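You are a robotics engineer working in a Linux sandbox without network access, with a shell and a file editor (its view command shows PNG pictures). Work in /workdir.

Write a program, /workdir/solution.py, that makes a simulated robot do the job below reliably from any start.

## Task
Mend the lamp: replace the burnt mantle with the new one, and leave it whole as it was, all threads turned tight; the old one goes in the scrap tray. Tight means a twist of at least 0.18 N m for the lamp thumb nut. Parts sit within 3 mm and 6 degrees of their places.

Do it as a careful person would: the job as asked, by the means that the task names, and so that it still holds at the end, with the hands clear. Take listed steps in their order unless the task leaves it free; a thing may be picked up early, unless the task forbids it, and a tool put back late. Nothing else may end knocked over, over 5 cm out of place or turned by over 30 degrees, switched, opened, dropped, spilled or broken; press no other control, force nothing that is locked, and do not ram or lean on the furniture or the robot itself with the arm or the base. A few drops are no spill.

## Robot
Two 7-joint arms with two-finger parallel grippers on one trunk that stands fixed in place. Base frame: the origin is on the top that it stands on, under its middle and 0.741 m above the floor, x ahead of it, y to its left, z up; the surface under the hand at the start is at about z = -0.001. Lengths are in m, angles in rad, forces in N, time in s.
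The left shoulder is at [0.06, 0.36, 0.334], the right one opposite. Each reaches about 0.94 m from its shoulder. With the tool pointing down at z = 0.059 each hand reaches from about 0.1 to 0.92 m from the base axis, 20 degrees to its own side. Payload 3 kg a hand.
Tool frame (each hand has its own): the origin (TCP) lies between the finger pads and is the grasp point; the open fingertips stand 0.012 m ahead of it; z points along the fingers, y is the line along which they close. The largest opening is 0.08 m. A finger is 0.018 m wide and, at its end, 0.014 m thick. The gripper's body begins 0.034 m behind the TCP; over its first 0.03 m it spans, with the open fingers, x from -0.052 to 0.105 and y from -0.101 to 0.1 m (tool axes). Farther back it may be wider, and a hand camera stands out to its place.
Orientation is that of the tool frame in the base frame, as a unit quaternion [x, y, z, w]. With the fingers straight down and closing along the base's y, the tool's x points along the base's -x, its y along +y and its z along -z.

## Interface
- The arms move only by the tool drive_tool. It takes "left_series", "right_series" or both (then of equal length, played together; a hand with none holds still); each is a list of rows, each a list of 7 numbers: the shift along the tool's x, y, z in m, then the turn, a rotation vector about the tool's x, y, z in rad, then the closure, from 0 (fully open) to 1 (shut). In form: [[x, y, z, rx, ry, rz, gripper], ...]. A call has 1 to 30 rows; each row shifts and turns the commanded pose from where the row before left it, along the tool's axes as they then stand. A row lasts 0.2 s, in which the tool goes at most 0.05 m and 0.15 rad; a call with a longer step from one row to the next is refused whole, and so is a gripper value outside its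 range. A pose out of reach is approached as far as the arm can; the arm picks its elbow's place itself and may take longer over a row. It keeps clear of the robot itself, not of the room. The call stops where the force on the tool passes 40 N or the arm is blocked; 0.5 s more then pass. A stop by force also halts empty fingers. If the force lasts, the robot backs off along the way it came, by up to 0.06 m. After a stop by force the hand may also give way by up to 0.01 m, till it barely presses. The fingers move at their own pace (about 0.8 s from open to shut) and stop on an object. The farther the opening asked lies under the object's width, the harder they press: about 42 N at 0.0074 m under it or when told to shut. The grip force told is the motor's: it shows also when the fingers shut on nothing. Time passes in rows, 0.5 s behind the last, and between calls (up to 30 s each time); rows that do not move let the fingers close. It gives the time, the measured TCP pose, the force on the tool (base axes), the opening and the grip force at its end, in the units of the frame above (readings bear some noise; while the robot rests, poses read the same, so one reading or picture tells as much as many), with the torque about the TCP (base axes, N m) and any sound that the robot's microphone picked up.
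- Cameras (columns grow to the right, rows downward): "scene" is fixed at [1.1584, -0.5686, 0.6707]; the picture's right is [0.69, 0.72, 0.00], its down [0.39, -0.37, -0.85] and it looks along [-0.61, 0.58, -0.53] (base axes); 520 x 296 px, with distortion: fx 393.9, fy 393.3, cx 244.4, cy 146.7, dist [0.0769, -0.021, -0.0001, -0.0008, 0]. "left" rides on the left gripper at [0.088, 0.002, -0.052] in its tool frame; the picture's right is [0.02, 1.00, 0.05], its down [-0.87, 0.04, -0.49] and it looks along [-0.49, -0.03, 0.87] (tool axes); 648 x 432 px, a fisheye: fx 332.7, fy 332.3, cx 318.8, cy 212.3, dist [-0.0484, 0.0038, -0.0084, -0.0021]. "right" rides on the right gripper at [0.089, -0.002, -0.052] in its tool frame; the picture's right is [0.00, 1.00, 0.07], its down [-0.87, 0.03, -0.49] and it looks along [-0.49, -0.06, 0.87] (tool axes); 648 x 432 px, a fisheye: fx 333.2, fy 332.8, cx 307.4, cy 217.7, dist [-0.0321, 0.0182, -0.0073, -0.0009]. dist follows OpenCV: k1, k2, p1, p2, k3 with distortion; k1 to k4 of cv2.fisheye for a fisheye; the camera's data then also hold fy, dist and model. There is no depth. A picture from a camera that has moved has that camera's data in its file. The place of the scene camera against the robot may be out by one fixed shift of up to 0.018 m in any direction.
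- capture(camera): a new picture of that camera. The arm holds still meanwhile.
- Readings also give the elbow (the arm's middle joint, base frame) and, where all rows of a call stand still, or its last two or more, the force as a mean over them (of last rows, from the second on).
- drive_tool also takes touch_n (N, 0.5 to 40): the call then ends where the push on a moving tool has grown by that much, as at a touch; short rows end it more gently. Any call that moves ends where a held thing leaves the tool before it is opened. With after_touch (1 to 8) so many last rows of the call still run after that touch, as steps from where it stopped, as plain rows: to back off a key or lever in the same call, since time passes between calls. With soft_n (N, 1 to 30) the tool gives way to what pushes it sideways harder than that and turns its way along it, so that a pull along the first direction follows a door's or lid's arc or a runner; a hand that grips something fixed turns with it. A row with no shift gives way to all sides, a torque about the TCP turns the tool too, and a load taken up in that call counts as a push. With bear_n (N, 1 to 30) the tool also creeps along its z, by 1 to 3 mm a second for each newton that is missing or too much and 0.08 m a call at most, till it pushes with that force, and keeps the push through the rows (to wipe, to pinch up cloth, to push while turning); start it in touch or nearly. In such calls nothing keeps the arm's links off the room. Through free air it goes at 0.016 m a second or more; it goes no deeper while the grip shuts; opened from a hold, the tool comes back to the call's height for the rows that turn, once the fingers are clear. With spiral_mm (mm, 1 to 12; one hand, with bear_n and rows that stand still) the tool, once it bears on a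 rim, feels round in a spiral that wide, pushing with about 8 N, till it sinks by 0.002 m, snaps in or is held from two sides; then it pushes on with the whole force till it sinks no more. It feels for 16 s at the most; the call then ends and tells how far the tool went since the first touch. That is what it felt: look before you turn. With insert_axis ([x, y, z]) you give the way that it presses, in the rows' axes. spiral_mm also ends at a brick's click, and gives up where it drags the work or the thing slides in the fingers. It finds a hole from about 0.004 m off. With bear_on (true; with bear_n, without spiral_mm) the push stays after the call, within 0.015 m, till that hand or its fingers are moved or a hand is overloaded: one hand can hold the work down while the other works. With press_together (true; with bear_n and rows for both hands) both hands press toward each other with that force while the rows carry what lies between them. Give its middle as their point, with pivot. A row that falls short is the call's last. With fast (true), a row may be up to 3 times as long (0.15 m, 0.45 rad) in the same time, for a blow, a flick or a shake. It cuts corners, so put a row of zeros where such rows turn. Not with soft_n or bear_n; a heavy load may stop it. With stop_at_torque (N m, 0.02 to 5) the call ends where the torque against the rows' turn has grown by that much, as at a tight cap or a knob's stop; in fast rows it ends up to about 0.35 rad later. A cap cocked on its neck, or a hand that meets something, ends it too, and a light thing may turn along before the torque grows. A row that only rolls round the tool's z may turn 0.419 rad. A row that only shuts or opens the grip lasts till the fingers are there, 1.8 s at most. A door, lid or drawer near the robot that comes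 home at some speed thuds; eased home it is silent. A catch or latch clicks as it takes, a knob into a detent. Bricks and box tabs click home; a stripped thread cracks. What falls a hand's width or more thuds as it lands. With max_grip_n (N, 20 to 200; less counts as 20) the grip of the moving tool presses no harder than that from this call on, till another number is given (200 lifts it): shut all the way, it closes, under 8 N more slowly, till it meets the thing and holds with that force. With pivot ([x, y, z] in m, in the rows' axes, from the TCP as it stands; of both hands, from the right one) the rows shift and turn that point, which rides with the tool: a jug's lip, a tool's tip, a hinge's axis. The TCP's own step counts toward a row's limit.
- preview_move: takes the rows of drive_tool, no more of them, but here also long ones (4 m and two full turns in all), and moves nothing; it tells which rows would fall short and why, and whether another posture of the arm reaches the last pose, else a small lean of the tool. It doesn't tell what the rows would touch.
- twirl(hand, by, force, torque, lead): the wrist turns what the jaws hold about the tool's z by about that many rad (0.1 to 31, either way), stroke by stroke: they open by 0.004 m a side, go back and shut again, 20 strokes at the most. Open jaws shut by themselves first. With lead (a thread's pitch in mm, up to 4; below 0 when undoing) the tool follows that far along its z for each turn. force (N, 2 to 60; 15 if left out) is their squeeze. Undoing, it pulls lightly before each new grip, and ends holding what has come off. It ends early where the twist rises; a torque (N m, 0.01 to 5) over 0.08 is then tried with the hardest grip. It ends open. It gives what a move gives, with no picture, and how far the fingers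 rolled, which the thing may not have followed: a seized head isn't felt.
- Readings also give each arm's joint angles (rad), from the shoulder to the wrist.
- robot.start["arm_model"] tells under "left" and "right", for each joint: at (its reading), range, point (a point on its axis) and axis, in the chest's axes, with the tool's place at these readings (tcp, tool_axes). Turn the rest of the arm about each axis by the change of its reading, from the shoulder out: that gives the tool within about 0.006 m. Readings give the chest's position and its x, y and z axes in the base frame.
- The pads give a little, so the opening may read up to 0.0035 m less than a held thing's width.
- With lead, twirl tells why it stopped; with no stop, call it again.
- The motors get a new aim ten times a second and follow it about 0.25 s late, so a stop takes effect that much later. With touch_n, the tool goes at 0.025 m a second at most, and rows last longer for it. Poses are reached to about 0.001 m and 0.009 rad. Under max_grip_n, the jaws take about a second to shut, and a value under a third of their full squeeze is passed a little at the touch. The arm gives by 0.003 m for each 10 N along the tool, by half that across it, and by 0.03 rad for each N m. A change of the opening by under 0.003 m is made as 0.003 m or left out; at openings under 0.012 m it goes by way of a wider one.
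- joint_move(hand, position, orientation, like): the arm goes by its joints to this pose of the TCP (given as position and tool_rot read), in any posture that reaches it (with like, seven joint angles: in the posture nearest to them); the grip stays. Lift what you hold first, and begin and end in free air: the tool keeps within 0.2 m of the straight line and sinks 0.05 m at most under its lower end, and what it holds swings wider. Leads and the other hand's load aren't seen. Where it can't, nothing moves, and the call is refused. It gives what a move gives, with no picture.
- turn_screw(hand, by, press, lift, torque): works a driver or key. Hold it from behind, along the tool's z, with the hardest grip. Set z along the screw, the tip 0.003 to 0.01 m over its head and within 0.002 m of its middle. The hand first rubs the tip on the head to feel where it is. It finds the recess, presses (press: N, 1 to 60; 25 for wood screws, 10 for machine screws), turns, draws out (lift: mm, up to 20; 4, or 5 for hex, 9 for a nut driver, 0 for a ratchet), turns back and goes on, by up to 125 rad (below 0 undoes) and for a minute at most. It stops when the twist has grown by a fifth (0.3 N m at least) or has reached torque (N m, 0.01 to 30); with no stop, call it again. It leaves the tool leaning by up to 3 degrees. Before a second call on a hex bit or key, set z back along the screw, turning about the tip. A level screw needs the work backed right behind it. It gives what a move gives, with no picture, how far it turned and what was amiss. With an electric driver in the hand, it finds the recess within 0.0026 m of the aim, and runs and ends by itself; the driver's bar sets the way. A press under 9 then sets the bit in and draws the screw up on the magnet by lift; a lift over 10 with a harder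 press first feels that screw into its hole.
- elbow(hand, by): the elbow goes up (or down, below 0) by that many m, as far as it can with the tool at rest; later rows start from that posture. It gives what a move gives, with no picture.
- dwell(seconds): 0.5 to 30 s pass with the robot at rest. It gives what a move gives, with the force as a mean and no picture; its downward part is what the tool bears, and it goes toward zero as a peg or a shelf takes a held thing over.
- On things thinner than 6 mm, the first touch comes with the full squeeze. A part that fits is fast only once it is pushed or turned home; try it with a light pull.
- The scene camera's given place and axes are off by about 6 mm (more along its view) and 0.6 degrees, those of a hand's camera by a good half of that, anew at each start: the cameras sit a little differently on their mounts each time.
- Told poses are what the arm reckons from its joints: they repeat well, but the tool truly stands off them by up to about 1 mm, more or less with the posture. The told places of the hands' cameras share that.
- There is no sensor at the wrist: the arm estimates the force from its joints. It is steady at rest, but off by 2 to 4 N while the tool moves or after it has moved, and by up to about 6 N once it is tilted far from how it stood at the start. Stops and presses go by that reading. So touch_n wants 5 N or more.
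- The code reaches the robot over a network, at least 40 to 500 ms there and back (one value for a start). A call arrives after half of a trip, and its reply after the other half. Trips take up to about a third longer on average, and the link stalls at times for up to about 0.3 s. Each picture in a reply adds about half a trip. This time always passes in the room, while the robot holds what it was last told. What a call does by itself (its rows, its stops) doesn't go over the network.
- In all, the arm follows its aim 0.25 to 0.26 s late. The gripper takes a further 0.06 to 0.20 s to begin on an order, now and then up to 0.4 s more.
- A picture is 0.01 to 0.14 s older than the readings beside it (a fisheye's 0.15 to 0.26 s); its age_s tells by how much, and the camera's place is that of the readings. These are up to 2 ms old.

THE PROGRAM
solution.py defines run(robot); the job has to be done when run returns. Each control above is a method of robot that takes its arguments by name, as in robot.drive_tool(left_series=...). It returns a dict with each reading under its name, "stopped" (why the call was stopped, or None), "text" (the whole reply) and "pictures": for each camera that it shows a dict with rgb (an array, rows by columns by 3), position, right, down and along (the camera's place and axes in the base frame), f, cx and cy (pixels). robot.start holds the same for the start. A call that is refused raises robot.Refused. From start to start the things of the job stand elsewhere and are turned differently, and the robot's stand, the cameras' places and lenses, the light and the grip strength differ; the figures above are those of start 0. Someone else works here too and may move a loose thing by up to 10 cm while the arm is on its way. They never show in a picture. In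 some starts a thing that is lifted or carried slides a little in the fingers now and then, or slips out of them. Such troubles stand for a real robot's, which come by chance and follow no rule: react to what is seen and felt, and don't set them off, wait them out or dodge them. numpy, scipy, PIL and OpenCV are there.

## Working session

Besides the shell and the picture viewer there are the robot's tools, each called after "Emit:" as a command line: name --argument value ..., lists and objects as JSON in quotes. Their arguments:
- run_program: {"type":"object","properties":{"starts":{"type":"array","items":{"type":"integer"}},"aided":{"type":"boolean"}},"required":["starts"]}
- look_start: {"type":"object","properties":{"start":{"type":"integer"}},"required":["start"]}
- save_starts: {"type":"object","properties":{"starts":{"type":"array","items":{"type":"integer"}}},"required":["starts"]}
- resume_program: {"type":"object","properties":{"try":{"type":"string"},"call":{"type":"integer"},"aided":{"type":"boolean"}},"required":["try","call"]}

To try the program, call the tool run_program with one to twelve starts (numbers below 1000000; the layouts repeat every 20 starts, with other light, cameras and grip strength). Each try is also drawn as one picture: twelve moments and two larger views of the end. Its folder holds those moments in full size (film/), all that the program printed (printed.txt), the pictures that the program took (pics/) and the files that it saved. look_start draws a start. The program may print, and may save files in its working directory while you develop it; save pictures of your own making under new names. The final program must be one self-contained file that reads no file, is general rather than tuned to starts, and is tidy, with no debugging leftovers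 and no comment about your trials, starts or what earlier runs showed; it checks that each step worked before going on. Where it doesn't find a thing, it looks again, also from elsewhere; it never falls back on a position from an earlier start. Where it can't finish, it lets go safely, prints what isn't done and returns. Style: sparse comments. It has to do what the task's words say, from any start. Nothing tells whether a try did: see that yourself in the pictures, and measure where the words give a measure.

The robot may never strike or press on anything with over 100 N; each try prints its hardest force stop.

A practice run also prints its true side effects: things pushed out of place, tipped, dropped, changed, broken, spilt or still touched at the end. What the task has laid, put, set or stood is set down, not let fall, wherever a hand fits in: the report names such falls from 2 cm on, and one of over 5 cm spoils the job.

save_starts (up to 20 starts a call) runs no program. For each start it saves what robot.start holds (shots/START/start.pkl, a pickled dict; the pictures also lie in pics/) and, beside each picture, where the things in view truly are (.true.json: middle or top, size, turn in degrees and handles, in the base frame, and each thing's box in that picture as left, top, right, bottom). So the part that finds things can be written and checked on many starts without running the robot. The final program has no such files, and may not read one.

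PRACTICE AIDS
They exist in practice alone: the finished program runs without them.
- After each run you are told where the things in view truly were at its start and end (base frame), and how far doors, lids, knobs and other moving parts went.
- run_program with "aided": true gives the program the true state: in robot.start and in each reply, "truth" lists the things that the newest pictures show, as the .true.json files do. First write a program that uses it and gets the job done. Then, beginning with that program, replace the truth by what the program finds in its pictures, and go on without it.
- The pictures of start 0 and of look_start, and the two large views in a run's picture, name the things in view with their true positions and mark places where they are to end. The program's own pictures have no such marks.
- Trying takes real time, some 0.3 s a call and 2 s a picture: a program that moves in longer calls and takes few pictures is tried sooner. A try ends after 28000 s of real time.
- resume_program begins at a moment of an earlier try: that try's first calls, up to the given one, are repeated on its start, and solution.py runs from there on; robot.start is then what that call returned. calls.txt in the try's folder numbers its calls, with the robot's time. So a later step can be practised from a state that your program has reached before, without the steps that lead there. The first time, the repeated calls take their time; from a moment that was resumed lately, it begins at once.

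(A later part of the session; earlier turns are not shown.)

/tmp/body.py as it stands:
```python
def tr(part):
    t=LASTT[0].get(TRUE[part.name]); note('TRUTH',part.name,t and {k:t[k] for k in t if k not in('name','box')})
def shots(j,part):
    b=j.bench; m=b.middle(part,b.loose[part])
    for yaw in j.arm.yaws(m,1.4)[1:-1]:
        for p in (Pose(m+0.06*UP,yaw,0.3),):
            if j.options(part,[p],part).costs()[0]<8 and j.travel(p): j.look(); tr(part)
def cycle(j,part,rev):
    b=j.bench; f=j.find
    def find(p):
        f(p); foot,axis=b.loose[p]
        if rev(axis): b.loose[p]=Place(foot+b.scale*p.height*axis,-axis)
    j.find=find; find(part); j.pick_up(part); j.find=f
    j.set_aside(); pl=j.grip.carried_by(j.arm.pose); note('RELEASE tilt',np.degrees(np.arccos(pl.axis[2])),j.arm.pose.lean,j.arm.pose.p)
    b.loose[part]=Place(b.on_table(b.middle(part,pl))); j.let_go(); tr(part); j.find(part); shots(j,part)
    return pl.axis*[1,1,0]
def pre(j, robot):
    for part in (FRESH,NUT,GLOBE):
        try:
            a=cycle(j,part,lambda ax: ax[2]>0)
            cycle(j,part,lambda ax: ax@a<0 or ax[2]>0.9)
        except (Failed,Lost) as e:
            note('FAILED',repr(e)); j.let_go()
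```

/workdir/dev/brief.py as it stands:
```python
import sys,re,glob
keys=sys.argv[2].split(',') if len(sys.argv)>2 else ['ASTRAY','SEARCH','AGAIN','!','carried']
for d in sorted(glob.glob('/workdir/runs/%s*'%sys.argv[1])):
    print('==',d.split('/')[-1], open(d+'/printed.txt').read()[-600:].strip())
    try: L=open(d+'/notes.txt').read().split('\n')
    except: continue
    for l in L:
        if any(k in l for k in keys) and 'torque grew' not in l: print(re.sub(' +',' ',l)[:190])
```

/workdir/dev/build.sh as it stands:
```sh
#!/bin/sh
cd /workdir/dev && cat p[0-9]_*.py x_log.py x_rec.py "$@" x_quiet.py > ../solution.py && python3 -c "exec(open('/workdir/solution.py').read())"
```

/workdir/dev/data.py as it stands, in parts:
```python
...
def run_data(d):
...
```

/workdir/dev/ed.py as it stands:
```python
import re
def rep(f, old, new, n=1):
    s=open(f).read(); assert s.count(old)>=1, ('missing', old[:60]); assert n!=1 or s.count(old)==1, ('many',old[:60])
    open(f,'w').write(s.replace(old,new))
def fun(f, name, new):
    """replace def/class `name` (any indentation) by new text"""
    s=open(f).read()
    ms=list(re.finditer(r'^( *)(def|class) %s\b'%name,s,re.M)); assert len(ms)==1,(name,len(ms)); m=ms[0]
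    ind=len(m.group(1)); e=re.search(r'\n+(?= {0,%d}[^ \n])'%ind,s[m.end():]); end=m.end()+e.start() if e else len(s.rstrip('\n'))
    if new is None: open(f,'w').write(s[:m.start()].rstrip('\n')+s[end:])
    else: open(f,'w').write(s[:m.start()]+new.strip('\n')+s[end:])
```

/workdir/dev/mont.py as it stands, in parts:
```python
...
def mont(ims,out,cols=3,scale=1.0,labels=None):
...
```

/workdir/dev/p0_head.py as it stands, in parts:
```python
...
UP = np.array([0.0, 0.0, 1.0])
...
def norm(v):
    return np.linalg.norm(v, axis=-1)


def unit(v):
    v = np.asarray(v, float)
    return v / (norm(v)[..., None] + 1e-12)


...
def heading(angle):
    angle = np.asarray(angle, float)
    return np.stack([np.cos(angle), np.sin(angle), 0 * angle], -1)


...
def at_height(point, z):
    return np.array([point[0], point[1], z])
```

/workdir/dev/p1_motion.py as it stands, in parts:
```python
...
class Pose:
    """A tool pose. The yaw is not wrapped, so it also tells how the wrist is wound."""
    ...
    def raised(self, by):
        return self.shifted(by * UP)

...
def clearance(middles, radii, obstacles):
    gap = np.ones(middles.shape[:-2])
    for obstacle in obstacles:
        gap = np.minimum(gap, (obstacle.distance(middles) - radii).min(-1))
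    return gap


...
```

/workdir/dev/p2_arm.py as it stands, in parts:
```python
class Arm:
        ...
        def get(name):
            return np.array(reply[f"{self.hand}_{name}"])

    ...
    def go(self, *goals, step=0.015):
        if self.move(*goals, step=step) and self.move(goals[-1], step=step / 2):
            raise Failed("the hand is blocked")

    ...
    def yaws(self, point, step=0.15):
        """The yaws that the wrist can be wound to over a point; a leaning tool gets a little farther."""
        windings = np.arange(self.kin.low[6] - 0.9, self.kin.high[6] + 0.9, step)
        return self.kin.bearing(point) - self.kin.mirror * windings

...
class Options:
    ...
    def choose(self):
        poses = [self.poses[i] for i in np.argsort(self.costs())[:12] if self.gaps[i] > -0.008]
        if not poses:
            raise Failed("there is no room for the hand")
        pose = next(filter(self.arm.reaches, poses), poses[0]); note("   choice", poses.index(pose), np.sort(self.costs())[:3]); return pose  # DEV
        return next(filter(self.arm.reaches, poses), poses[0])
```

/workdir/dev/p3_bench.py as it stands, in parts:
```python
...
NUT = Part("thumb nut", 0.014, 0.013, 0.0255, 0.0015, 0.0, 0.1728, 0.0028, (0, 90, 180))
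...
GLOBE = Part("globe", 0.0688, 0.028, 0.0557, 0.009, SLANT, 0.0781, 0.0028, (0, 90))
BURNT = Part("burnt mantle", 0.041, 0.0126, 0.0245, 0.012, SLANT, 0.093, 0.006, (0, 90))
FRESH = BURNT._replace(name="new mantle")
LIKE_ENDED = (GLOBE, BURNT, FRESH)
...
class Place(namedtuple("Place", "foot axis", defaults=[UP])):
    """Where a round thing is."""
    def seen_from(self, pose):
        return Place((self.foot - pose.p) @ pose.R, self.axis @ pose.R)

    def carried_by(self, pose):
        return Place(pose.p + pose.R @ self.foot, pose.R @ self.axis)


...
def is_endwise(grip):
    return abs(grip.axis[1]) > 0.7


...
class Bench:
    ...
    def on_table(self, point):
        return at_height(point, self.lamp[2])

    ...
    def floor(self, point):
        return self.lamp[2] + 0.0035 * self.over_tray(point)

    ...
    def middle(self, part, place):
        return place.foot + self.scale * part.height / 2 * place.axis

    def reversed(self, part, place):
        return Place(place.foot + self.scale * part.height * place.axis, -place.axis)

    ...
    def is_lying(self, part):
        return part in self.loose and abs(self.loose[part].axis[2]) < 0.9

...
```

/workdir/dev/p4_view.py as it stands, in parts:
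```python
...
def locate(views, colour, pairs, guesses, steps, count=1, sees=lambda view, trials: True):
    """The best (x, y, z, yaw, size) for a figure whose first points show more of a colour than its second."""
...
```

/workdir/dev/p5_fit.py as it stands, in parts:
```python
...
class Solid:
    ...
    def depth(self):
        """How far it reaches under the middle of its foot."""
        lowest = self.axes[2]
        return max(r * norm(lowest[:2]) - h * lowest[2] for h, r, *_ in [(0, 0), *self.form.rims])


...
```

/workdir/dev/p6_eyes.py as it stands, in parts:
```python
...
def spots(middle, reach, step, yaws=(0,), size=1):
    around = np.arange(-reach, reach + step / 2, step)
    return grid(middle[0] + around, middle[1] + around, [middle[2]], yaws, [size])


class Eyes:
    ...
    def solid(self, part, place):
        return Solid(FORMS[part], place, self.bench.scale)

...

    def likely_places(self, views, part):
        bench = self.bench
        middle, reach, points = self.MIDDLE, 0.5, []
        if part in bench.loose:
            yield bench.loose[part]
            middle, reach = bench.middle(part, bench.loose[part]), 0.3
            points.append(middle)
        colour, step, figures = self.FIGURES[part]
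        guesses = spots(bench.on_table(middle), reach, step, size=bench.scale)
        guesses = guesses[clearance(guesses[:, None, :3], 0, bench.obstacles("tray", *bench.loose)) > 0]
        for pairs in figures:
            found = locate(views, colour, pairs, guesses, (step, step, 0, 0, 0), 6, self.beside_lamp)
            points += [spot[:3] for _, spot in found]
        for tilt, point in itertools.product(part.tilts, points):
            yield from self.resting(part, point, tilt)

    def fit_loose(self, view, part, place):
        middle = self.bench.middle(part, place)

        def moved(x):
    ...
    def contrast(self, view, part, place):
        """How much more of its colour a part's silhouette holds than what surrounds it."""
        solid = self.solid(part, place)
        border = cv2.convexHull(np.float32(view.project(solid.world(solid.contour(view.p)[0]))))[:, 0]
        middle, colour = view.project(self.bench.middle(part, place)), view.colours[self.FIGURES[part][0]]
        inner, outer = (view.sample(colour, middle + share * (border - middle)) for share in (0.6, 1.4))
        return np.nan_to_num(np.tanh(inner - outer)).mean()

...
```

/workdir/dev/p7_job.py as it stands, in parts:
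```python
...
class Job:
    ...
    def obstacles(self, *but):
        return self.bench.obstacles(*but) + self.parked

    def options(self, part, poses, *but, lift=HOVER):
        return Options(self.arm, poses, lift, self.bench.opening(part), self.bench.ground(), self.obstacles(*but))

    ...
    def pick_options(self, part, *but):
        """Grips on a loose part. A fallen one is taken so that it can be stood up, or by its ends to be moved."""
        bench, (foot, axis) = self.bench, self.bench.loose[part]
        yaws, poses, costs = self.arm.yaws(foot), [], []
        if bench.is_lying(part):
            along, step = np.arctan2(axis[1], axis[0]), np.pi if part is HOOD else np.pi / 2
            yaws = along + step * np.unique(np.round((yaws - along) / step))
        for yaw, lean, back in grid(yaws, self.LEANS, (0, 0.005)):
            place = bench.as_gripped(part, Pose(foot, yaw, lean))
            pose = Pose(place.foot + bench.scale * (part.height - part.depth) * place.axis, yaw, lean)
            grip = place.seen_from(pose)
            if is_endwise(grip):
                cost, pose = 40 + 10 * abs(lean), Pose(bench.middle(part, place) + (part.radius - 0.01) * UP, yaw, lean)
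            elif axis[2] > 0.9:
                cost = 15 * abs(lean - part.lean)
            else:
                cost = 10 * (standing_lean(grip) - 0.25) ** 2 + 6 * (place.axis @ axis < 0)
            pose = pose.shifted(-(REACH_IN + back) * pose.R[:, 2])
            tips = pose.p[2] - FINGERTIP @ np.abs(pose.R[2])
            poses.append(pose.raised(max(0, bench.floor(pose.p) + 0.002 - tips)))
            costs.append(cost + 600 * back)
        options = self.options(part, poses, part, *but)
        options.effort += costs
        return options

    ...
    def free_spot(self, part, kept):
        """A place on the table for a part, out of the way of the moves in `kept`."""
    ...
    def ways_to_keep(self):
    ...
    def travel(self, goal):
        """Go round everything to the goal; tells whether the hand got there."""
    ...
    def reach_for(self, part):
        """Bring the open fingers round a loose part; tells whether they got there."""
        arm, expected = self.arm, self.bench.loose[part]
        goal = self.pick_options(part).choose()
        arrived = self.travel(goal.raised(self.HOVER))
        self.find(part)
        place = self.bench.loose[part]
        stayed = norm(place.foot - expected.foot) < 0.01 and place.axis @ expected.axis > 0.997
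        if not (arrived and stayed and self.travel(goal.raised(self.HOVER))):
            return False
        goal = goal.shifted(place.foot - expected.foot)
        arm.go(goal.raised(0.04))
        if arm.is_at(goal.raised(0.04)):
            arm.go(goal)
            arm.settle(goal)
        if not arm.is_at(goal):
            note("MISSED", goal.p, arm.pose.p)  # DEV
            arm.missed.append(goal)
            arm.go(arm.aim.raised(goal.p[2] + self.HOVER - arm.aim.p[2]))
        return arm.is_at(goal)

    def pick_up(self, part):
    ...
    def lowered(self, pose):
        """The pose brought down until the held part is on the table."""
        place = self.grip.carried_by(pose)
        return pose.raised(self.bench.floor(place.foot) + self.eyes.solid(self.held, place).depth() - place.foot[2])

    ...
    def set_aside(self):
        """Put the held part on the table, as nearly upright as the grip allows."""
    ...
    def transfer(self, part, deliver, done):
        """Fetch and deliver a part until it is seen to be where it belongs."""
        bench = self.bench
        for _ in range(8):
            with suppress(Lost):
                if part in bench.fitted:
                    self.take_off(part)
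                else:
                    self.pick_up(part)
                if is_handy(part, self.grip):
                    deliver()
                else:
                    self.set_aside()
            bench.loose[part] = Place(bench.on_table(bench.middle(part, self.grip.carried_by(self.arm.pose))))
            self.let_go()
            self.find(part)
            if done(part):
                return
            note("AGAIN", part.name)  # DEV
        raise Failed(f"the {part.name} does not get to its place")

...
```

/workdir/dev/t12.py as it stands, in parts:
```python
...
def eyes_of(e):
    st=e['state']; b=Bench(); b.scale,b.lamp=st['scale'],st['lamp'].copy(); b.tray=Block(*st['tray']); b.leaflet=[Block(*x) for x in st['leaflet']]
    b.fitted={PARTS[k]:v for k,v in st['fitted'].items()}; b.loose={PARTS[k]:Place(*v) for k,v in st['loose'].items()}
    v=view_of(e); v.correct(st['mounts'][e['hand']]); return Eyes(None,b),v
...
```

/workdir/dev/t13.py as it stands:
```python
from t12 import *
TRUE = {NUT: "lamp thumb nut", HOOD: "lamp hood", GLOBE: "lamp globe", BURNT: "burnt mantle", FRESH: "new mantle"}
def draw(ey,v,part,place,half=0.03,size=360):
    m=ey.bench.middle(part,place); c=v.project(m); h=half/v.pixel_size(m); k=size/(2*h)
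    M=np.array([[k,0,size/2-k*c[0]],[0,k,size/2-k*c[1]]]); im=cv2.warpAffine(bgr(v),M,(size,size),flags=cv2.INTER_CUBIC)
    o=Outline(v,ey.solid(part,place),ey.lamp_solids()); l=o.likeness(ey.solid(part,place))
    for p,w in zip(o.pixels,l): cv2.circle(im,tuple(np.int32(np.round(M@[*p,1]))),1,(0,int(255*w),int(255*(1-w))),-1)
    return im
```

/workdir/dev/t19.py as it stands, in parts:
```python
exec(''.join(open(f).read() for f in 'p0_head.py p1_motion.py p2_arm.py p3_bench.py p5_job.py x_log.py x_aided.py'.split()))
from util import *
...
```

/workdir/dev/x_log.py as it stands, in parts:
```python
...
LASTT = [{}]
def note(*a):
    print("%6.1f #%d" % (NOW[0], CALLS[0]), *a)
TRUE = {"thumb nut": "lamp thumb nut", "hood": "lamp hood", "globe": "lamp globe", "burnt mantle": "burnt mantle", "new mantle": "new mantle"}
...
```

Emit:
resume_program --try "028_start301" --call 209

```text
start 301: the program ran to its end; ended at 385 s after 27 calls; force stops 0; side effects: none; picture: runs/030_start301/film.png
truly, at the start (base frame, m): paraffin lamp middle [0.462, -0.045, 0.1], turned 136.0 degrees; new mantle middle [0.596, -0.027, 0.022], turned 108.0 degrees; lamp globe middle [0.468, -0.051, 0.122], turned 136.0 degrees; lamp hood middle [0.468, -0.051, 0.171], turned 136.0 degrees; lamp thumb nut middle [0.468, -0.051, 0.197], turned -2.0 degrees; burnt mantle middle [0.468, -0.051, 0.123], turned 136.0 degrees; scrap top [0.205, -0.068, 0.004], turned 160.0 degrees; leaflet middle [0.429, -0.332, 0.127], turned 170.0 degrees
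truly, at the end (base frame, m): paraffin lamp middle [0.462, -0.045, 0.1], turned 136.0 degrees; new mantle middle [0.468, -0.052, 0.123], turned 80.0 degrees; lamp globe middle [0.468, -0.052, 0.122], turned -75.0 degrees; lamp hood middle [0.725, 0.114, 0.017], turned 135.0 degrees; lamp thumb nut middle [0.61, 0.161, 0.007], turned -91.0 degrees; burnt mantle middle [0.206, -0.072, 0.026], turned 159.0 degrees; scrap top [0.205, -0.068, 0.004], turned 160.0 degrees; leaflet middle [0.429, -0.332, 0.127], turned 170.0 degrees
```

```bash
cd /workdir/dev && cut -c1-170 ../runs/030_start301/notes.txt | sed 's/  */ /g' | head -60
```

```text
 0.0 #1 faint globe 0.57 0.62 [ 0.4287 0.1753 -0.0003] [0. 0. 1.]
 0.0 #1 rss 131 STEP fitting the globe
 0.0 #2 choice 0 [0.0309 0.0359 0.0444]
 0.0 #2 travel [0.4303 0.1767 0.1172] yaw 0.69 [0. 0.7854 0. ] gap 0.026 1
 349.3 #4 part globe 0.84 [ 0.4288 0.1755 -0.0005] [0. 0. 1.]
 356.3 #10 hold globe 0.0605 [-1.6 -1.3 2.2]
 357.7 #12 held globe 0.86 [ 0.3563 -0.1158 -0.1312] [ 0.1124 -0.0606]
 357.7 #13 choice 0 [0.0238 0.0264 0.0272]
 357.7 #13 travel [ 0.47 -0.0494 0.2873] yaw 0.81 [-0.0008 0.7858 0. ] gap 0.015 2
 361.6 #16 held globe 0.72 [0.204 0.8329 1.124 ] [-0.1075 0.009 ]
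 361.6 #16 lamp 0.63 [0.7463 0.4655 0.4626] [ 0.0289 0.7297 -0.3124 -0.6106 -0.6034]
 378.2 #21 touch -0.4 mm [0.3933 0.036 ] [-1.2 -0.7 1.8] 0.06
 378.2 #22 held globe 0.70 [ 1.3383 -0.4161 0.6343] [ 0.0485 -0.174 ]
 378.2 #22 lamp 0.33 [0.2447 0.326 0.3958] [-0.5488 -1.1213 0.141 -0.0518 -1.235 ]
 378.2 #22 short 0.1 0
 381.5 #25 lamp 0.57 [0.329 0.4006 0.4531 0.7579] [ 0.1913 0.1439 -0.0111 -0.2657 0.2964]
 385.1 #27 rss 135 end, cpu 14
```

View /workdir/runs/030_start301/film.png

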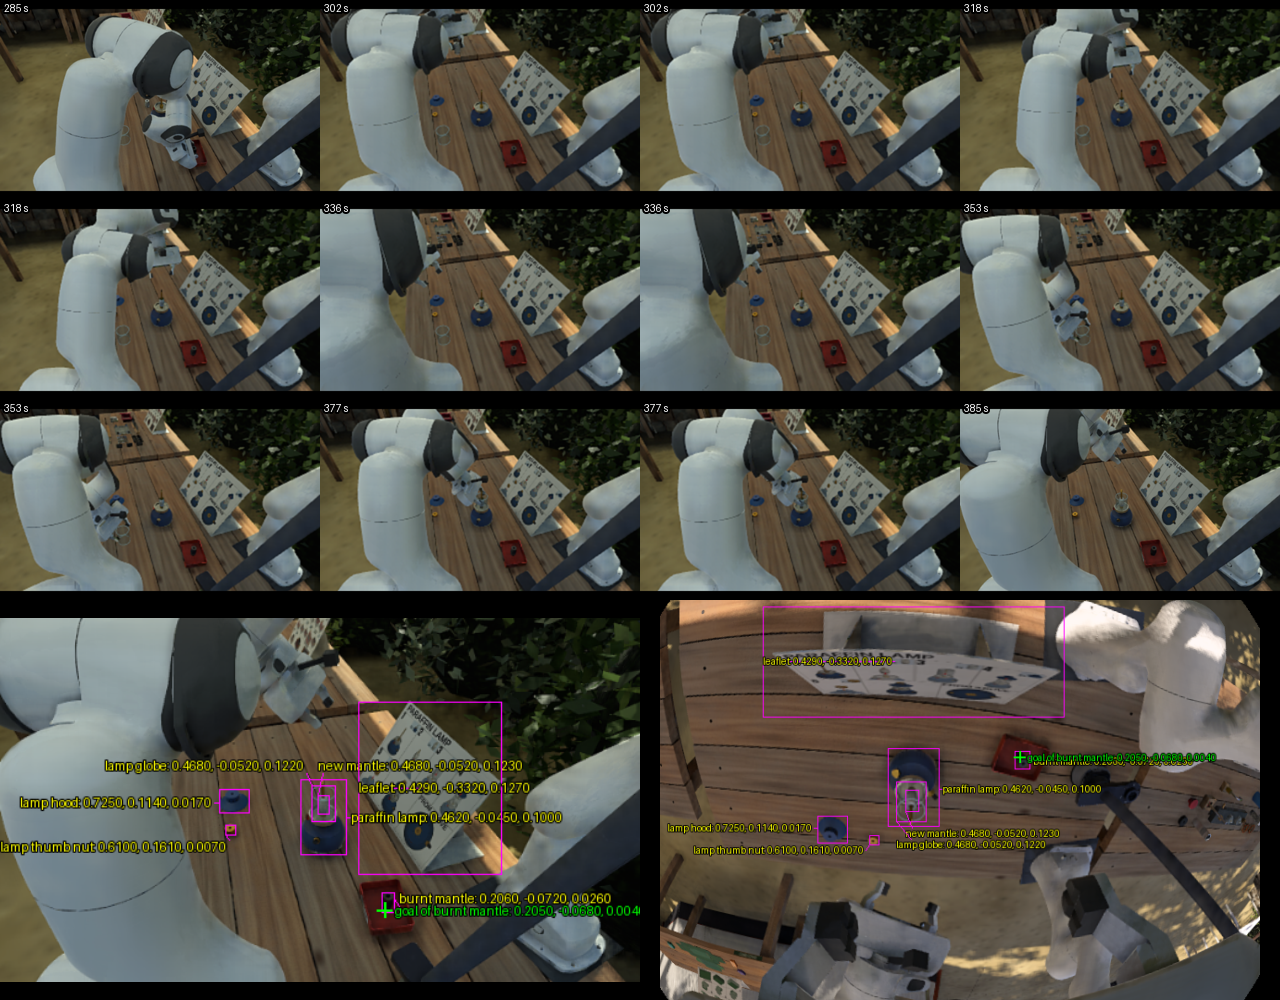

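```bash
cd /workdir/dev && cat > body_flip.py <<'E'
def tr(part):
    t=LASTT[0].get(TRUE[part.name]); note('TRUTH',part.name,t and (t['centre'],t['tilt']))
def tip(j,part):
    b=j.bench; f=j.find
    def find(p):
        f(p); b.loose[p]=b.reversed(p,b.loose[p])
    if part is NUT: j.find=find; find(part)
    j.pick_up(part); j.find=f
    if part is not NUT: j.grip=b.reversed(part,j.grip)
    j.set_aside(); pl=j.grip.carried_by(j.arm.pose)
    b.loose[part]=Place(b.on_table(b.middle(part,pl))); j.let_go(); j.find(part)
_lg=Job.let_go
def let_go(j):
    part=j.held
    if part: note('RELEASE tilt %.0f'%np.degrees(np.arccos(j.grip.carried_by(j.arm.pose).axis[2])),j.arm.pose.lean,j.arm.pose.p); tr(part)
    _lg(j)
    if part: tr(part)
Job.let_go=let_go
FORCE=[0]; _po=Job.pick_options
def po(j,part,*but):
    o=_po(j,part,*but)
    if FORCE[0] and j.bench.is_lying(part): o.effort+=[0 if is_endwise(j.bench.loose[part].seen_from(p)) else 500 for p in o.poses]
    return o
Job.pick_options=po
_hold=Job.hold
def hold(j,*a): FORCE[0]=0; _hold(j,*a)
Job.hold=hold
def pre(j, robot):
    b=j.bench
    for part,force in PLAN:
        try:
            note('STEP tip',part.name,force); tip(j,part); FORCE[0]=force
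            note('STEP right',part.name); j.transfer(part,j.set_aside,lambda p:b.loose[p].axis[2]>0.9)
        except (Failed,Lost) as e:
            note('FAILED',repr(e)); j.let_go()
E
(echo "PLAN=((FRESH,0),(GLOBE,0),(NUT,0),(GLOBE,1),(FRESH,1),(NUT,1))"; cat body_flip.py) > /tmp/body.py; ./py mk_resume.py 028_start301 170 /tmp/body.py
```

```text
state of 170 find
```

Emit:
resume_program --try "028_start301" --call 169 --aided true

```text
start 301: the program ran to its end; ended at 972 s after 310 calls; force stops 0; side effects: none; picture: runs/031_start301/film.png
truly, at the start (base frame, m): paraffin lamp middle [0.462, -0.045, 0.1], turned 136.0 degrees; new mantle middle [0.596, -0.027, 0.022], turned 108.0 degrees; lamp globe middle [0.468, -0.051, 0.122], turned 136.0 degrees; lamp hood middle [0.468, -0.051, 0.171], turned 136.0 degrees; lamp thumb nut middle [0.468, -0.051, 0.197], turned -2.0 degrees; burnt mantle middle [0.468, -0.051, 0.123], turned 136.0 degrees; scrap top [0.205, -0.068, 0.004], turned 160.0 degrees; leaflet middle [0.429, -0.332, 0.127], turned 170.0 degrees
truly, at the end (base frame, m):
```

```bash
cd /workdir/dev && python3 brief.py 031 'STEP,TRUTH,RELEASE,FAILED,faint,SEARCH,MISSED,hold ,!,choice' | cut -c1-150
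```

```text
== 031_start301 
 0.0 #0 rss 97 STEP tip new mantle 0
 287.3 #2 choice 0 [0.3562 0.3814 0.6077]
 299.6 #11 hold new mantle 0.0262 [-1.9 -0.3 2.2]
 301.0 #14 choice 0 [101.3808 101.599 101.5995]
 316.7 #19 RELEASE tilt 107 [ 0.0022 -0.4816 -0.0006] [0.3545 0.038 0.0223]
 316.7 #19 TRUTH new mantle ([0.355, 0.03, 0.016], 75)
 319.1 #21 TRUTH new mantle ([0.351, 0.035, 0.012], 96)
 319.1 #22 faint new mantle 0.33 0.59 [0.3537 0.0107 0.0129] [-0.0915 0.9958 0. ]
 319.1 #22 SEARCH new mantle
 333.3 #25 faint new mantle 0.53 0.99 [0.3532 0.0118 0.0098] [-0.0955 0.9954 0. ]
 333.3 #25 rss 161 STEP right new mantle
 340.3 #27 choice 0 [12.6179 14.964 15.4193]
 344.9 #30 faint new mantle 0.35 0.59 [0.3544 0.0127 0.0101] [-0.1213 0.9926 0. ]
 344.9 #30 SEARCH new mantle
 359.7 #33 faint new mantle 0.55 1.05 [0.3533 0.0118 0.0086] [-0.0987 0.9951 0. ]
 378.3 #41 hold new mantle 0.0246 [-1.1 0.1 1.2]
 379.7 #44 choice 0 [7.9146 8.3303 8.6935]
 394.4 #49 RELEASE tilt 10 [-0.0025 1.0766 -0.0015] [0.3527 0.0523 0.0347]
 394.4 #49 TRUTH new mantle ([0.354, 0.053, 0.024], 10)
 396.6 #51 TRUTH new mantle ([0.352, 0.049, 0.022], 0)
 396.6 #52 rss 171 STEP tip globe 0
 398.2 #54 choice 0 [0.1127 0.1219 0.1271]
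 410.9 #63 hold globe 0.0605 [-1.4 -1.6 1.8]
 412.3 #66 choice 0 [89.3863 90.4233 90.89 ]
 427.2 #71 RELEASE tilt 97 [-0.0017 -0.6704 0.0006] [ 0.6432 -0.0086 0.0361]
 427.2 #71 TRUTH globe ([0.645, -0.038, 0.032], 87)
 429.8 #73 TRUTH globe ([0.62, -0.04, 0.03], 90)
 429.8 #74 faint globe 0.18 0.23 [ 0.6876 -0.2795 0.0011] [0. 0. 1.]
 429.8 #74 SEARCH globe
 445.4 #76 faint globe 0.34 0.61 [ 0.6218 -0.0777 0.0306] [-0.0572 0.9984 0. ]
 445.4 #76 rss 185 STEP right globe
 445.4 #77 choice 0 [17.1281 18.3788 20.8799]
 458.9 #79 faint globe 0.41 0.77 [ 0.6221 -0.079 0.0279] [-0.0534 0.9986 0. ]
 480.3 #84 hold globe 0.0598 [-0.4 -1.4 2.1]
 481.9 #87 choice 0 [0.2792 0.2808 0.2872]
 508.0 #94 RELEASE tilt 0 [ 0.0009 -0.5111 -0.0002] [0.4951 0.2031 0.066 ]
 508.0 #94 TRUTH globe ([0.496, 0.203, 0.037], 0)
 510.4 #96 TRUTH globe ([0.496, 0.203, 0.037], 0)
 510.4 #97 faint globe 0.60 0.81 [ 0.4959 0.2035 -0.0009] [0. 0. 1.]
 510.4 #97 rss 204 STEP tip thumb nut 0
 510.4 #98 faint thumb nut 0.37 0.47 [ 0.5334 -0.1118 0.0145] [-0.9863 0.1651 0. ]
 510.4 #98 SEARCH thumb nut
 532.5 #102 choice 0 [64.6478 65.6356 66.7627]
 542.0 #110 hold thumb nut 0.0276 [-2. -0.3 1.2]
 543.3 #113 choice 0 [102.2294 102.4685 102.9646]
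 560.0 #118 RELEASE tilt 109 [0.0005 0.8545 0.0002] [0.6112 0.1607 0.0183]
 560.0 #118 TRUTH thumb nut ([0.604, 0.159, 0.014], 73)
 562.3 #120 TRUTH thumb nut ([0.591, 0.152, 0.007], 0)
 562.3 #121 rss 204 STEP right thumb nut
 562.3 #122 choice 0 [1.4194 2.0488 2.3039]
 576.4 #131 hold thumb nut 0.0276 [-1.1 -0.3 -0.2]
 577.8 #134 choice 0 [0.7175 1.3776 1.5629]
 585.5 #138 RELEASE tilt 0 [-0.0075 -0.0033 0. ] [0.6096 0.1605 0.0152]
 585.5 #138 TRUTH thumb nut ([0.61, 0.161, 0.007], 0)
 587.9 #140 TRUTH thumb nut ([0.61, 0.161, 0.007], 0)
 587.9 #141 rss 204 STEP tip globe 1
 589.6 #143 choice 0 [0.1564 0.1752 0.1761]
 602.6 #150 hold globe 0.0605 [-0.3 -0.6 2.6]
 604.0 #153 choice 0 [86.9619 86.9731 86.9764]
 629.2 #159 RELEASE tilt 97 [-0.0008 -0.6685 0.0003] [0.4869 0.1998 0.0346]
 629.2 #159 TRUTH globe ([0.461, 0.186, 0.032], 87)
 631.5 #161 TRUTH globe ([0.466, 0.175, 0.03], 90)
 631.5 #162 rss 204 STEP right globe
 631.5 #163 choice 0 [40.9075 42.1519 43.8152]
 639.9 #166 faint globe 0.28 0.49 [0.4996 0.1921 0.0285] [-0.8743 -0.4854 -0. ]
 661.4 #171 hold globe 0.0667 [-1.4 -0.9 0.5]
 661.4 #171 RELEASE tilt 90 [-0.0052 0.003 -0. ] [0.4667 0.174 0.0494]
 661.4 #171 TRUTH globe ([0.463, 0.171, 0.03], 91)
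 663.6 #173 TRUTH globe ([0.432, 0.156, 0.035], 98)
 663.6 #174 faint globe 0.39 0.67 [0.4058 0.1384 0.0277] [0.8677 0.4971 0. ]
 663.6 #175 choice 0 [10.7671 13.3226 13.4633]
 686.5 #178 faint globe 0.31 0.57 [0.4087 0.1421 0.0289] [0.8709 0.4915 0. ]
 711.5 #184 hold globe 0.0598 [-0.7 0.1 1.4]
 712.9 #187 choice 0 [0.2051 0.2088 0.217 ]
 726.3 #192 RELEASE tilt 0 [ 0.0009 -0.6285 -0.0003] [0.4956 0.2038 0.0671]
 726.3 #192 TRUTH globe ([0.495, 0.203, 0.037], 180)
 728.5 #194 TRUTH globe None
 728.5 #195 faint globe 0.57 0.64 [ 0.4948 0.2031 -0.0009] [0. 0. 1.]
 728.5 #195 rss 228 STEP tip new mantle 1
 743.1 #197 choice 0 [0.3279 0.3393 0.3585]
 756.2 #205 hold new mantle 0.0251 [-1. -1.2 2.1]
 757.5 #208 choice 0 [100.3556 100.5108 101.2269]
 779.9 #215 RELEASE tilt 99 [ 0.0013 -0.4794 -0.0003] [0.3551 0.0401 0.0216]
 779.9 #215 TRUTH new mantle None
 782.2 #217 TRUTH new mantle None
 782.2 #218 faint new mantle 0.33 0.60 [0.3629 0.0118 0.0129] [-0.2536 0.9673 0. ]
 782.2 #218 SEARCH new mantle
 797.8 #221 faint new mantle 0.57 1.07 [0.3623 0.0132 0.0098] [-0.2407 0.9706 0. ]
 797.8 #221 rss 228 STEP right new mantle
 805.8 #223 choice 0 [47.5096 47.7023 49.1427]
 810.3 #226 faint new mantle 0.58 1.05 [0.3616 0.0142 0.0115] [-0.2221 0.975 0. ]
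 827.0 #232 hold new mantle 0.0458 [-1. 0.6 0. ]
 828.4 #235 choice 0 [6.374 6.378 6.5533]
 840.0 #240 RELEASE tilt 90 [0.0036 0.0074 0. ] [0.3591 0.0727 0.0194]
 840.0 #240 TRUTH new mantle None
 842.2 #242 TRUTH new mantle None
 842.2 #243 faint new mantle 0.51 0.95 [0.3497 0.0511 0.0111] [0.3833 0.9236 0. ]
 852.5 #245 choice 0 [16.7282 18.1345 19.5039]
 858.5 #248 faint new mantle 0.40 0.72 [0.3518 0.0508 0.0135] [0.292 0.9564 0. ]
 858.5 #249 choice 0 [15.968 17.6092 18.4207]
 869.4 #251 faint new mantle 0.43 0.80 [0.3513 0.0512 0.0138] [0.3027 0.9531 0. ]
 887.1 #257 hold new mantle 0.0244 [-1.1 -1.1 2.2]
 888.5 #260 choice 0 [5.963 5.9777 6.5801]
 904.0 #265 RELEASE tilt 2 [0.0006 1.1132 0.0004] [0.3523 0.0522 0.0337]
 904.0 #265 TRUTH new mantle None
 906.4 #267 TRUTH new mantle None
 906.4 #268 rss 235 STEP tip thumb nut 1
 906.4 #269 faint thumb nut 0.24 0.29 [0.5249 0.0005 0.0137] [-0.6417 -0.7669 0. ]
 906.4 #269 SEARCH thumb nut
 917.7 #273 choice 0 [64.761 65.6158 66.7412]
 926.3 #278 hold thumb nut 0.0276 [-2. -0.2 3. ]
 927.7 #281 choice 0 [102.6071 102.6396 103.168 ]
 944.2 #286 RELEASE tilt 108 [0. 0.8563 0. ] [0.6123 0.1606 0.0174]
 944.2 #286 TRUTH thumb nut None
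 946.5 #288 TRUTH thumb nut None
 946.5 #289 rss 235 STEP right thumb nut
 946.5 #290 choice 0 [1.4364 1.8107 2.2481]
 959.6 #297 hold thumb nut 0.0271 [-2. -0.3 0.9]
 961.0 #300 choice 0 [0.6549 1.3736 1.5705]
 969.2 #304 RELEASE tilt 0 [0.0036 0.0027 0. ] [0.6104 0.1605 0.0159]
 969.2 #304 TRUTH thumb nut None
 971.6 #306 TRUTH thumb nut None
```

```bash
cd /workdir/dev && cat > /tmp/e.py <<'E'
import sys; sys.path.insert(0,'/workdir/dev')
from ed import *
rep('p3_bench.py','0.093, 0.006, (0, 90))','0.093, 0.006, (0, 84, 96))')
rep('p7_job.py','''                cost, pose = 40 + 10 * abs(lean), Pose(bench.middle(part, place) + (part.radius - 0.01) * UP, yaw, lean)
''','''                cost = 40 + 10 * abs(lean)
                pose = Pose(bench.middle(part, place) + (part.radius - 0.005) * UP, yaw, lean)
''')
rep('p7_job.py','''        stayed = norm(place.foot - expected.foot) < 0.01 and place.axis @ expected.axis > 0.997
''','''        stayed = norm(place.foot - expected.foot) < 0.01 and norm((place.axis - expected.axis) * [1, 1, 0.2]) < 0.08
''')
rep('p7_job.py','''            bench.loose[part] = Place(bench.on_table(bench.middle(part, self.grip.carried_by(self.arm.pose))))
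''','''            bench.loose[part] = self.grip.carried_by(self.lowered(self.arm.pose))
''')
fun('p6_eyes.py','resting','''
    def resting(self, part, point, tilt, turn):
        """A part at rest on the table with its middle over a point."""
        place = Place(0 * UP, np.cos(tilt) * UP + np.sin(tilt) * heading(turn))
        height = self.bench.floor(point) + self.solid(part, place).depth()
        return Place(at_height(point - self.bench.middle(part, place), height), place.axis)
''')
fun('p6_eyes.py','likely_places','''
    def likely_places(self, views, part):
        bench, tilts = self.bench, np.radians(part.tilts)
        middle, reach, points = self.MIDDLE, 0.5, []
        if part in bench.loose:
            middle, reach, (x, y, z) = bench.middle(part, bench.loose[part]), 0.3, bench.loose[part].axis
            yield self.resting(part, middle, tilts[np.argmin(np.abs(np.cos(tilts) - z))], np.arctan2(y, x))
            points.append(middle)
        colour, step, figures = self.FIGURES[part]
        guesses = spots(bench.on_table(middle), reach, step, size=bench.scale)
        guesses = guesses[clearance(guesses[:, None, :3], 0, bench.obstacles("tray", *bench.loose)) > 0]
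        for pairs in figures:
            found = locate(views, colour, pairs, guesses, (step, step, 0, 0, 0), 6, self.beside_lamp)
            points += [spot[:3] for _, spot in found]
        turns = np.arange(12) * np.pi / (12 if part in LIKE_ENDED else 6)
        for tilt, point in itertools.product(tilts, points):
            for turn in turns if np.sin(tilt) > 0.1 else [0]:
                yield self.resting(part, point, tilt, turn)
''')
E
python3 /tmp/e.py; cat >> body_flip.py <<'E'
def toss(j,part,lean,z):
    b=j.bench; f=j.find
    def find(p):
        f(p); b.loose[p]=b.reversed(p,b.loose[p])
    Job.LEANS,keep=np.array([-0.4]),Job.LEANS
    j.pick_up(part); Job.LEANS=keep
    foot,_=j.free_spot(part,j.ways_to_keep())
    goal=j.options(part,[Pose(foot+z*UP,y,lean) for y in j.arm.yaws(foot)]).choose()
    j.travel(goal.raised(0.05)); j.arm.go(goal)
    b.loose[part]=j.grip.carried_by(j.lowered(j.arm.pose)); j.let_go(); j.find(part)
def pre(j, robot):
    b=j.bench
    for part,force,*how in PLAN:
        try:
            note('STEP tip',part.name,force); toss(j,part,*how) if how else tip(j,part); FORCE[0]=force
            if b.loose[part].axis[2]<0.9: note('STEP right',part.name); j.transfer(part,j.set_aside,lambda p:b.loose[p].axis[2]>0.9)
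        except (Failed,Lost) as e:
            note('FAILED',repr(e)); j.let_go()
E
(echo "PLAN=((NUT,0,1.05,0.027),(FRESH,0),(NUT,0,1.6,0.065),(HOOD,0,1.55,0.062),(GLOBE,1))"; cat body_flip.py) > /tmp/body.py; ./py mk_resume.py 028_start301 170 /tmp/body.py
```

```text
state of 170 find
```

Emit:
resume_program --try "028_start301" --call 169 --aided true

```text
start 301: the program ran to its end; ended at 791 s after 224 calls; force stops 0; side effects: pl nut was dropped, not set down; picture: runs/032_start301/film.png
truly, at the start (base frame, m): paraffin lamp middle [0.462, -0.045, 0.1], turned 136.0 degrees; new mantle middle [0.596, -0.027, 0.022], turned 108.0 degrees; lamp globe middle [0.468, -0.051, 0.122], turned 136.0 degrees; lamp hood middle [0.468, -0.051, 0.171], turned 136.0 degrees; lamp thumb nut middle [0.468, -0.051, 0.197], turned -2.0 degrees; burnt mantle middle [0.468, -0.051, 0.123], turned 136.0 degrees; scrap top [0.205, -0.068, 0.004], turned 160.0 degrees; leaflet middle [0.429, -0.332, 0.127], turned 170.0 degrees
truly, at the end (base frame, m): paraffin lamp middle [0.462, -0.045, 0.1], turned 136.0 degrees; new mantle middle [0.354, 0.052, 0.022], turned -94.0 degrees; lamp globe middle [0.494, 0.204, 0.037], turned 154.0 degrees; lamp hood middle [0.666, 0.032, 0.026], turned -32.0 degrees; lamp thumb nut middle [0.585, 0.128, 0.007], turned -113.0 degrees; burnt mantle middle [0.206, -0.072, 0.026], turned 159.0 degrees; scrap top [0.205, -0.068, 0.004], turned 160.0 degrees; scrap tray middle [0.205, -0.068, 0.013], turned 160.0 degrees
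```

```bash
cd /workdir/dev && python3 brief.py 032 'STEP,TRUTH,RELEASE,FAILED,faint,MISSED,hold ,!' | cut -c1-150
```

```text
== 032_start301 
 0.0 #0 rss 97 STEP tip thumb nut 0
 297.8 #9 hold thumb nut 0.0276 [-0.8 -0.6 2.1]
 309.0 #15 RELEASE tilt 83 [-0.0028 1.0534 -0.0016] [0.5624 0.1314 0.0263]
 309.0 #15 TRUTH thumb nut ([0.553, 0.129, 0.023], 83)
 311.2 #17 TRUTH thumb nut ([0.553, 0.137, 0.014], 90)
 311.2 #18 faint thumb nut 0.55 1.03 [0.5458 0.135 0.0151] [0.9673 0.2538 0. ]
 311.2 #18 rss 140 STEP right thumb nut
 318.2 #21 faint thumb nut 0.34 0.62 [0.5641 0.1395 0.0145] [-0.966 -0.2584 -0. ]
 328.2 #25 faint thumb nut 0.49 0.97 [0.5651 0.1401 0.0131] [-0.9655 -0.2605 0. ]
 340.3 #31 hold thumb nut 0.0276 [-1. -0.8 -0.2]
 353.8 #39 RELEASE tilt 29 [-0.0026 0.8754 -0.0012] [0.5591 0.1304 0.018 ]
 353.8 #39 TRUTH thumb nut ([0.557, 0.13, 0.014], 142)
 356.2 #41 TRUTH thumb nut None
 356.2 #42 faint thumb nut 0.53 1.00 [ 0.5599 0.1304 -0.0042] [0. 0. 1.]
 356.2 #42 rss 165 STEP tip new mantle 0
 369.6 #50 hold new mantle 0.0262 [-2.4 -0.9 1.7]
 387.1 #58 RELEASE tilt 107 [-0.0067 -0.4852 0.0016] [0.3538 0.0392 0.0186]
 387.1 #58 TRUTH new mantle None
 389.5 #60 TRUTH new mantle None
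 389.5 #61 faint new mantle 0.73 1.27 [0.3534 0.0073 0.0098] [-0.1342 0.9854 0.1045]
 389.5 #61 rss 165 STEP right new mantle
 415.7 #70 hold new mantle 0.0244 [-0.7 0.1 0.9]
 431.2 #78 RELEASE tilt 0 [-0.0033 1.0691 -0.0019] [0.3497 0.0503 0.034 ]
 431.2 #78 TRUTH new mantle None
 433.6 #80 TRUTH new mantle None
 433.6 #81 rss 165 STEP tip thumb nut 0
 440.5 #86 faint thumb nut 0.38 0.73 [ 0.5606 0.1305 -0.0014] [0. 0. 1.]
 451.1 #89 hold thumb nut 0.0269 [-2.3 -0.9 2.6]
 464.8 #95 RELEASE tilt 115 [0.0011 1.5988 0.0011] [0.584 0.1185 0.0654]
 464.8 #95 TRUTH thumb nut ([0.583, 0.108, 0.068], 66)
 466.9 #97 TRUTH thumb nut ([0.585, 0.128, 0.007], 0)
 466.9 #98 faint thumb nut 0.25 0.43 [ 0.3852 -0.0659 -0.0004] [-0. -0. 1.]
 473.4 #100 rss 167 STEP tip hood 0
 483.0 #108 hold hood 0.0398 [-1.5 -0.6 -0.1]
 506.0 #116 RELEASE tilt 112 [-0.0028 1.5501 -0.0028] [0.6773 0.0463 0.0617]
 506.0 #116 TRUTH hood ([0.671, 0.034, 0.066], 112)
 508.2 #118 TRUTH hood ([0.685, 0.027, 0.026], 126)
 508.2 #119 faint hood 0.40 0.56 [0.6879 0.0147 0.0363] [-0.0401 0.8281 -0.5592]
 516.3 #121 faint hood 0.40 0.76 [0.6886 0.013 0.0365] [-0.0103 0.829 -0.5592]
 516.3 #121 rss 183 STEP right hood
 525.2 #125 faint hood 0.51 0.66 [0.6871 0.0134 0.0368] [-0.0231 0.8287 -0.5592]
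 533.7 #127 faint hood 0.55 1.04 [0.6596 0.0204 0.0356] [ 0.4301 0.7087 -0.5592]
 533.7 #128 MISSED [0.6728 0.0422 0.072 ] [0.7093 0.0344 0.3303]
 533.7 #129 faint hood 0.55 1.04 [0.6594 0.0205 0.0355] [ 0.4339 0.7064 -0.5592]
 533.7 #130 MISSED [0.6734 0.0432 0.071 ] [0.7093 0.0344 0.3303]
 533.7 #131 faint hood 0.54 1.03 [0.6594 0.0205 0.0354] [ 0.4346 0.706 -0.5592]
 533.7 #132 MISSED [0.6732 0.0429 0.0712] [0.7093 0.0344 0.3303]
 533.7 #133 faint hood 0.54 1.03 [0.6594 0.0205 0.0356] [ 0.4339 0.7064 -0.5592]
 533.7 #134 MISSED [0.6724 0.0416 0.0722] [0.7093 0.0344 0.3303]
 533.7 #135 faint hood 0.54 1.03 [0.6594 0.0205 0.0355] [ 0.4348 0.7059 -0.5592]
 533.7 #136 MISSED [0.6729 0.0425 0.0716] [0.7093 0.0344 0.3303]
 533.7 #137 faint hood 0.55 1.04 [0.6594 0.0205 0.0354] [ 0.4344 0.7061 -0.5592]
 533.7 #138 MISSED [0.6757 0.047 0.073 ] [0.7093 0.0344 0.3303]
 533.7 #139 faint hood 0.54 1.03 [0.6594 0.0205 0.0354] [ 0.4346 0.706 -0.5592]
 533.7 #140 MISSED [0.6721 0.0411 0.0721] [0.7093 0.0344 0.3303]
 533.7 #141 faint hood 0.54 1.03 [0.6594 0.0205 0.0355] [ 0.4328 0.7071 -0.5592]
 533.7 #141 FAILED Failed('the fingers do not get round the hood')
 576.3 #143 rss 259 STEP tip globe 1
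 589.3 #153 hold globe 0.0605 [-3.3 -1. 5.3]
 607.4 #161 RELEASE tilt 97 [-0.0021 -0.6669 0.0007] [0.4969 0.1958 0.035 ]
 607.4 #161 TRUTH globe ([0.51, 0.168, 0.031], 88)
 609.8 #163 TRUTH globe ([0.515, 0.17, 0.03], 90)
 609.8 #164 faint globe 0.71 0.88 [0.531 0.1354 0.0304] [-0.4215 0.9068 0. ]
 609.8 #164 rss 269 STEP right globe
 628.9 #168 faint globe 0.32 0.57 [0.4977 0.2037 0.028 ] [ 0.419 -0.908 0. ]
 651.0 #172 hold globe 0.0752 [-1.5 -1.1 1.1]
 665.8 #180 RELEASE tilt 90 [-0.0044 0.0036 -0. ] [0.5012 0.1661 0.0543]
 665.8 #180 TRUTH globe ([0.5, 0.166, 0.03], 90)
 668.0 #182 TRUTH globe ([0.513, 0.169, 0.03], 90)
 668.0 #183 faint globe 0.28 0.50 [0.5066 0.2057 0.0284] [ 0.2114 -0.9774 0. ]
 694.5 #187 faint globe 0.42 0.74 [0.5211 0.1305 0.0279] [-0.2054 0.9787 0. ]
 715.2 #193 hold globe 0.06 [-0.7 -1.1 4.6]
 722.3 #197 ! joint_move stopped (left hand): the held thing left the tool; the commanded pose is now the measured one
 723.1 #198 RELEASE tilt 80 [-0.0015 0.8811 -0.0007] [0.5199 0.1857 0.1355]
 723.1 #198 TRUTH globe ([0.577, 0.284, 0.03], 90)
 725.6 #200 TRUTH globe ([0.577, 0.284, 0.03], 90)
 725.6 #201 faint globe 0.14 0.19 [ 0.6592 -0.0233 0.0296] [-0.0444 0.999 0. ]
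 737.9 #203 faint globe 0.40 0.69 [0.5477 0.2614 0.0303] [0.7876 0.6162 0. ]
 751.0 #206 faint globe 0.43 0.77 [0.5463 0.2603 0.0277] [0.7892 0.6142 0. ]
 773.5 #212 hold globe 0.0598 [-1.4 -0.8 2.1]
 788.6 #220 RELEASE tilt 0 [ 0.0019 -0.5098 -0.0005] [0.4937 0.2038 0.0664]
 788.6 #220 TRUTH globe ([0.494, 0.204, 0.037], 0)
 791.0 #222 TRUTH globe ([0.494, 0.204, 0.037], 0)
 791.0 #223 faint globe 0.58 0.64 [ 0.4936 0.2047 -0.0008] [0. 0. 1.]
```

```bash
cd /workdir/dev && sed 's/  */ /g' ../runs/032_start301/notes.txt | awk '$2=="#122"||$2=="#128"||$2=="#125"' | cut -c1-140; cat > /tmp/c6.py <<'E'
from t13 import *
S,L=run_data('032_start301'); E={e['n']:e for e in L}
ims=[];lab=[]
for n,m,ax in ((18,[0.553,0.137,0.014],[0.967,0.254,0]),(21,[0.553,0.137,0.014],[0.967,0.254,0]),(25,[0.553,0.137,0.014],[0.967,0.254,0]),(42,[0.56,0.1304,0.0075],[0,0,-1]),(86,[0.56,0.1304,0.0075],[0,0,-1])):
  for sg in (1,-1):
    ey,v=eyes_of(E[n]); a=sg*unit(ax); ey.bench.loose.pop(NUT,None)
    p=Place(np.array(m)-a*0.007*ey.bench.scale,a)
    s=ey.fit_loose(v,NUT,p)
    print(n,sg,'%.2f %.2f'%(s.score,ey.contrast(v,NUT,s.place)),1e3*(s.place.foot-p.foot)); ims.append(draw(ey,v,NUT,s.place,0.025,240)); lab.append((n,sg))
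mont(ims[::2]+ims[1::2],'/tmp/a.png',5,1,lab[::2]+lab[1::2])
E
./py /tmp/c6.py
```

```text
 516.3 #122 choice 0 [21.1393 23.3898 24.0973]
 516.3 #122 travel [0.6883 0.0386 0.0728] yaw -1.56 [ 0. -0.4712 0. ] gap -0.002 2
 525.2 #125 faint hood 0.51 0.66 [0.6871 0.0134 0.0368] [-0.0231 0.8287 -0.5592]
 525.2 #125 SEARCH hood
 525.2 #125 travel [0.7097 0.0343 0.33 ] yaw -2.35 [0. 0. 0.] gap 0.000 1
 533.7 #128 choice 0 [21.5436 23.5551 24.1426]
 533.7 #128 travel [0.6728 0.0422 0.072 ] yaw -2.12 [ 0. -0.4712 0. ] gap -0.007 1
 533.7 #128 MISSED [0.6728 0.0422 0.072 ] [0.7093 0.0344 0.3303]
18 1 0.55 0.89 [ 0.14 -0.04  0.77]
18 -1 0.38 0.66 [ 3.93  0.98 -0.17]
21 1 0.32 0.89 [-0.67 -0.61  0.8 ]
21 -1 0.34 0.84 [3.7  0.6  0.36]
25 1 0.40 0.98 [ 0.46  0.06 -0.54]
25 -1 0.49 0.97 [ 4.49  1.16 -0.73]
42 1 0.48 0.91 [-0.03  0.    0.07]
42 -1 0.44 0.91 [-0.24 -0.12 -2.4 ]
86 1 0.38 0.88 [ 0.17 -0.23 -1.05]
86 -1 0.38 0.92 [ 0.98  0.45 -0.95]
```

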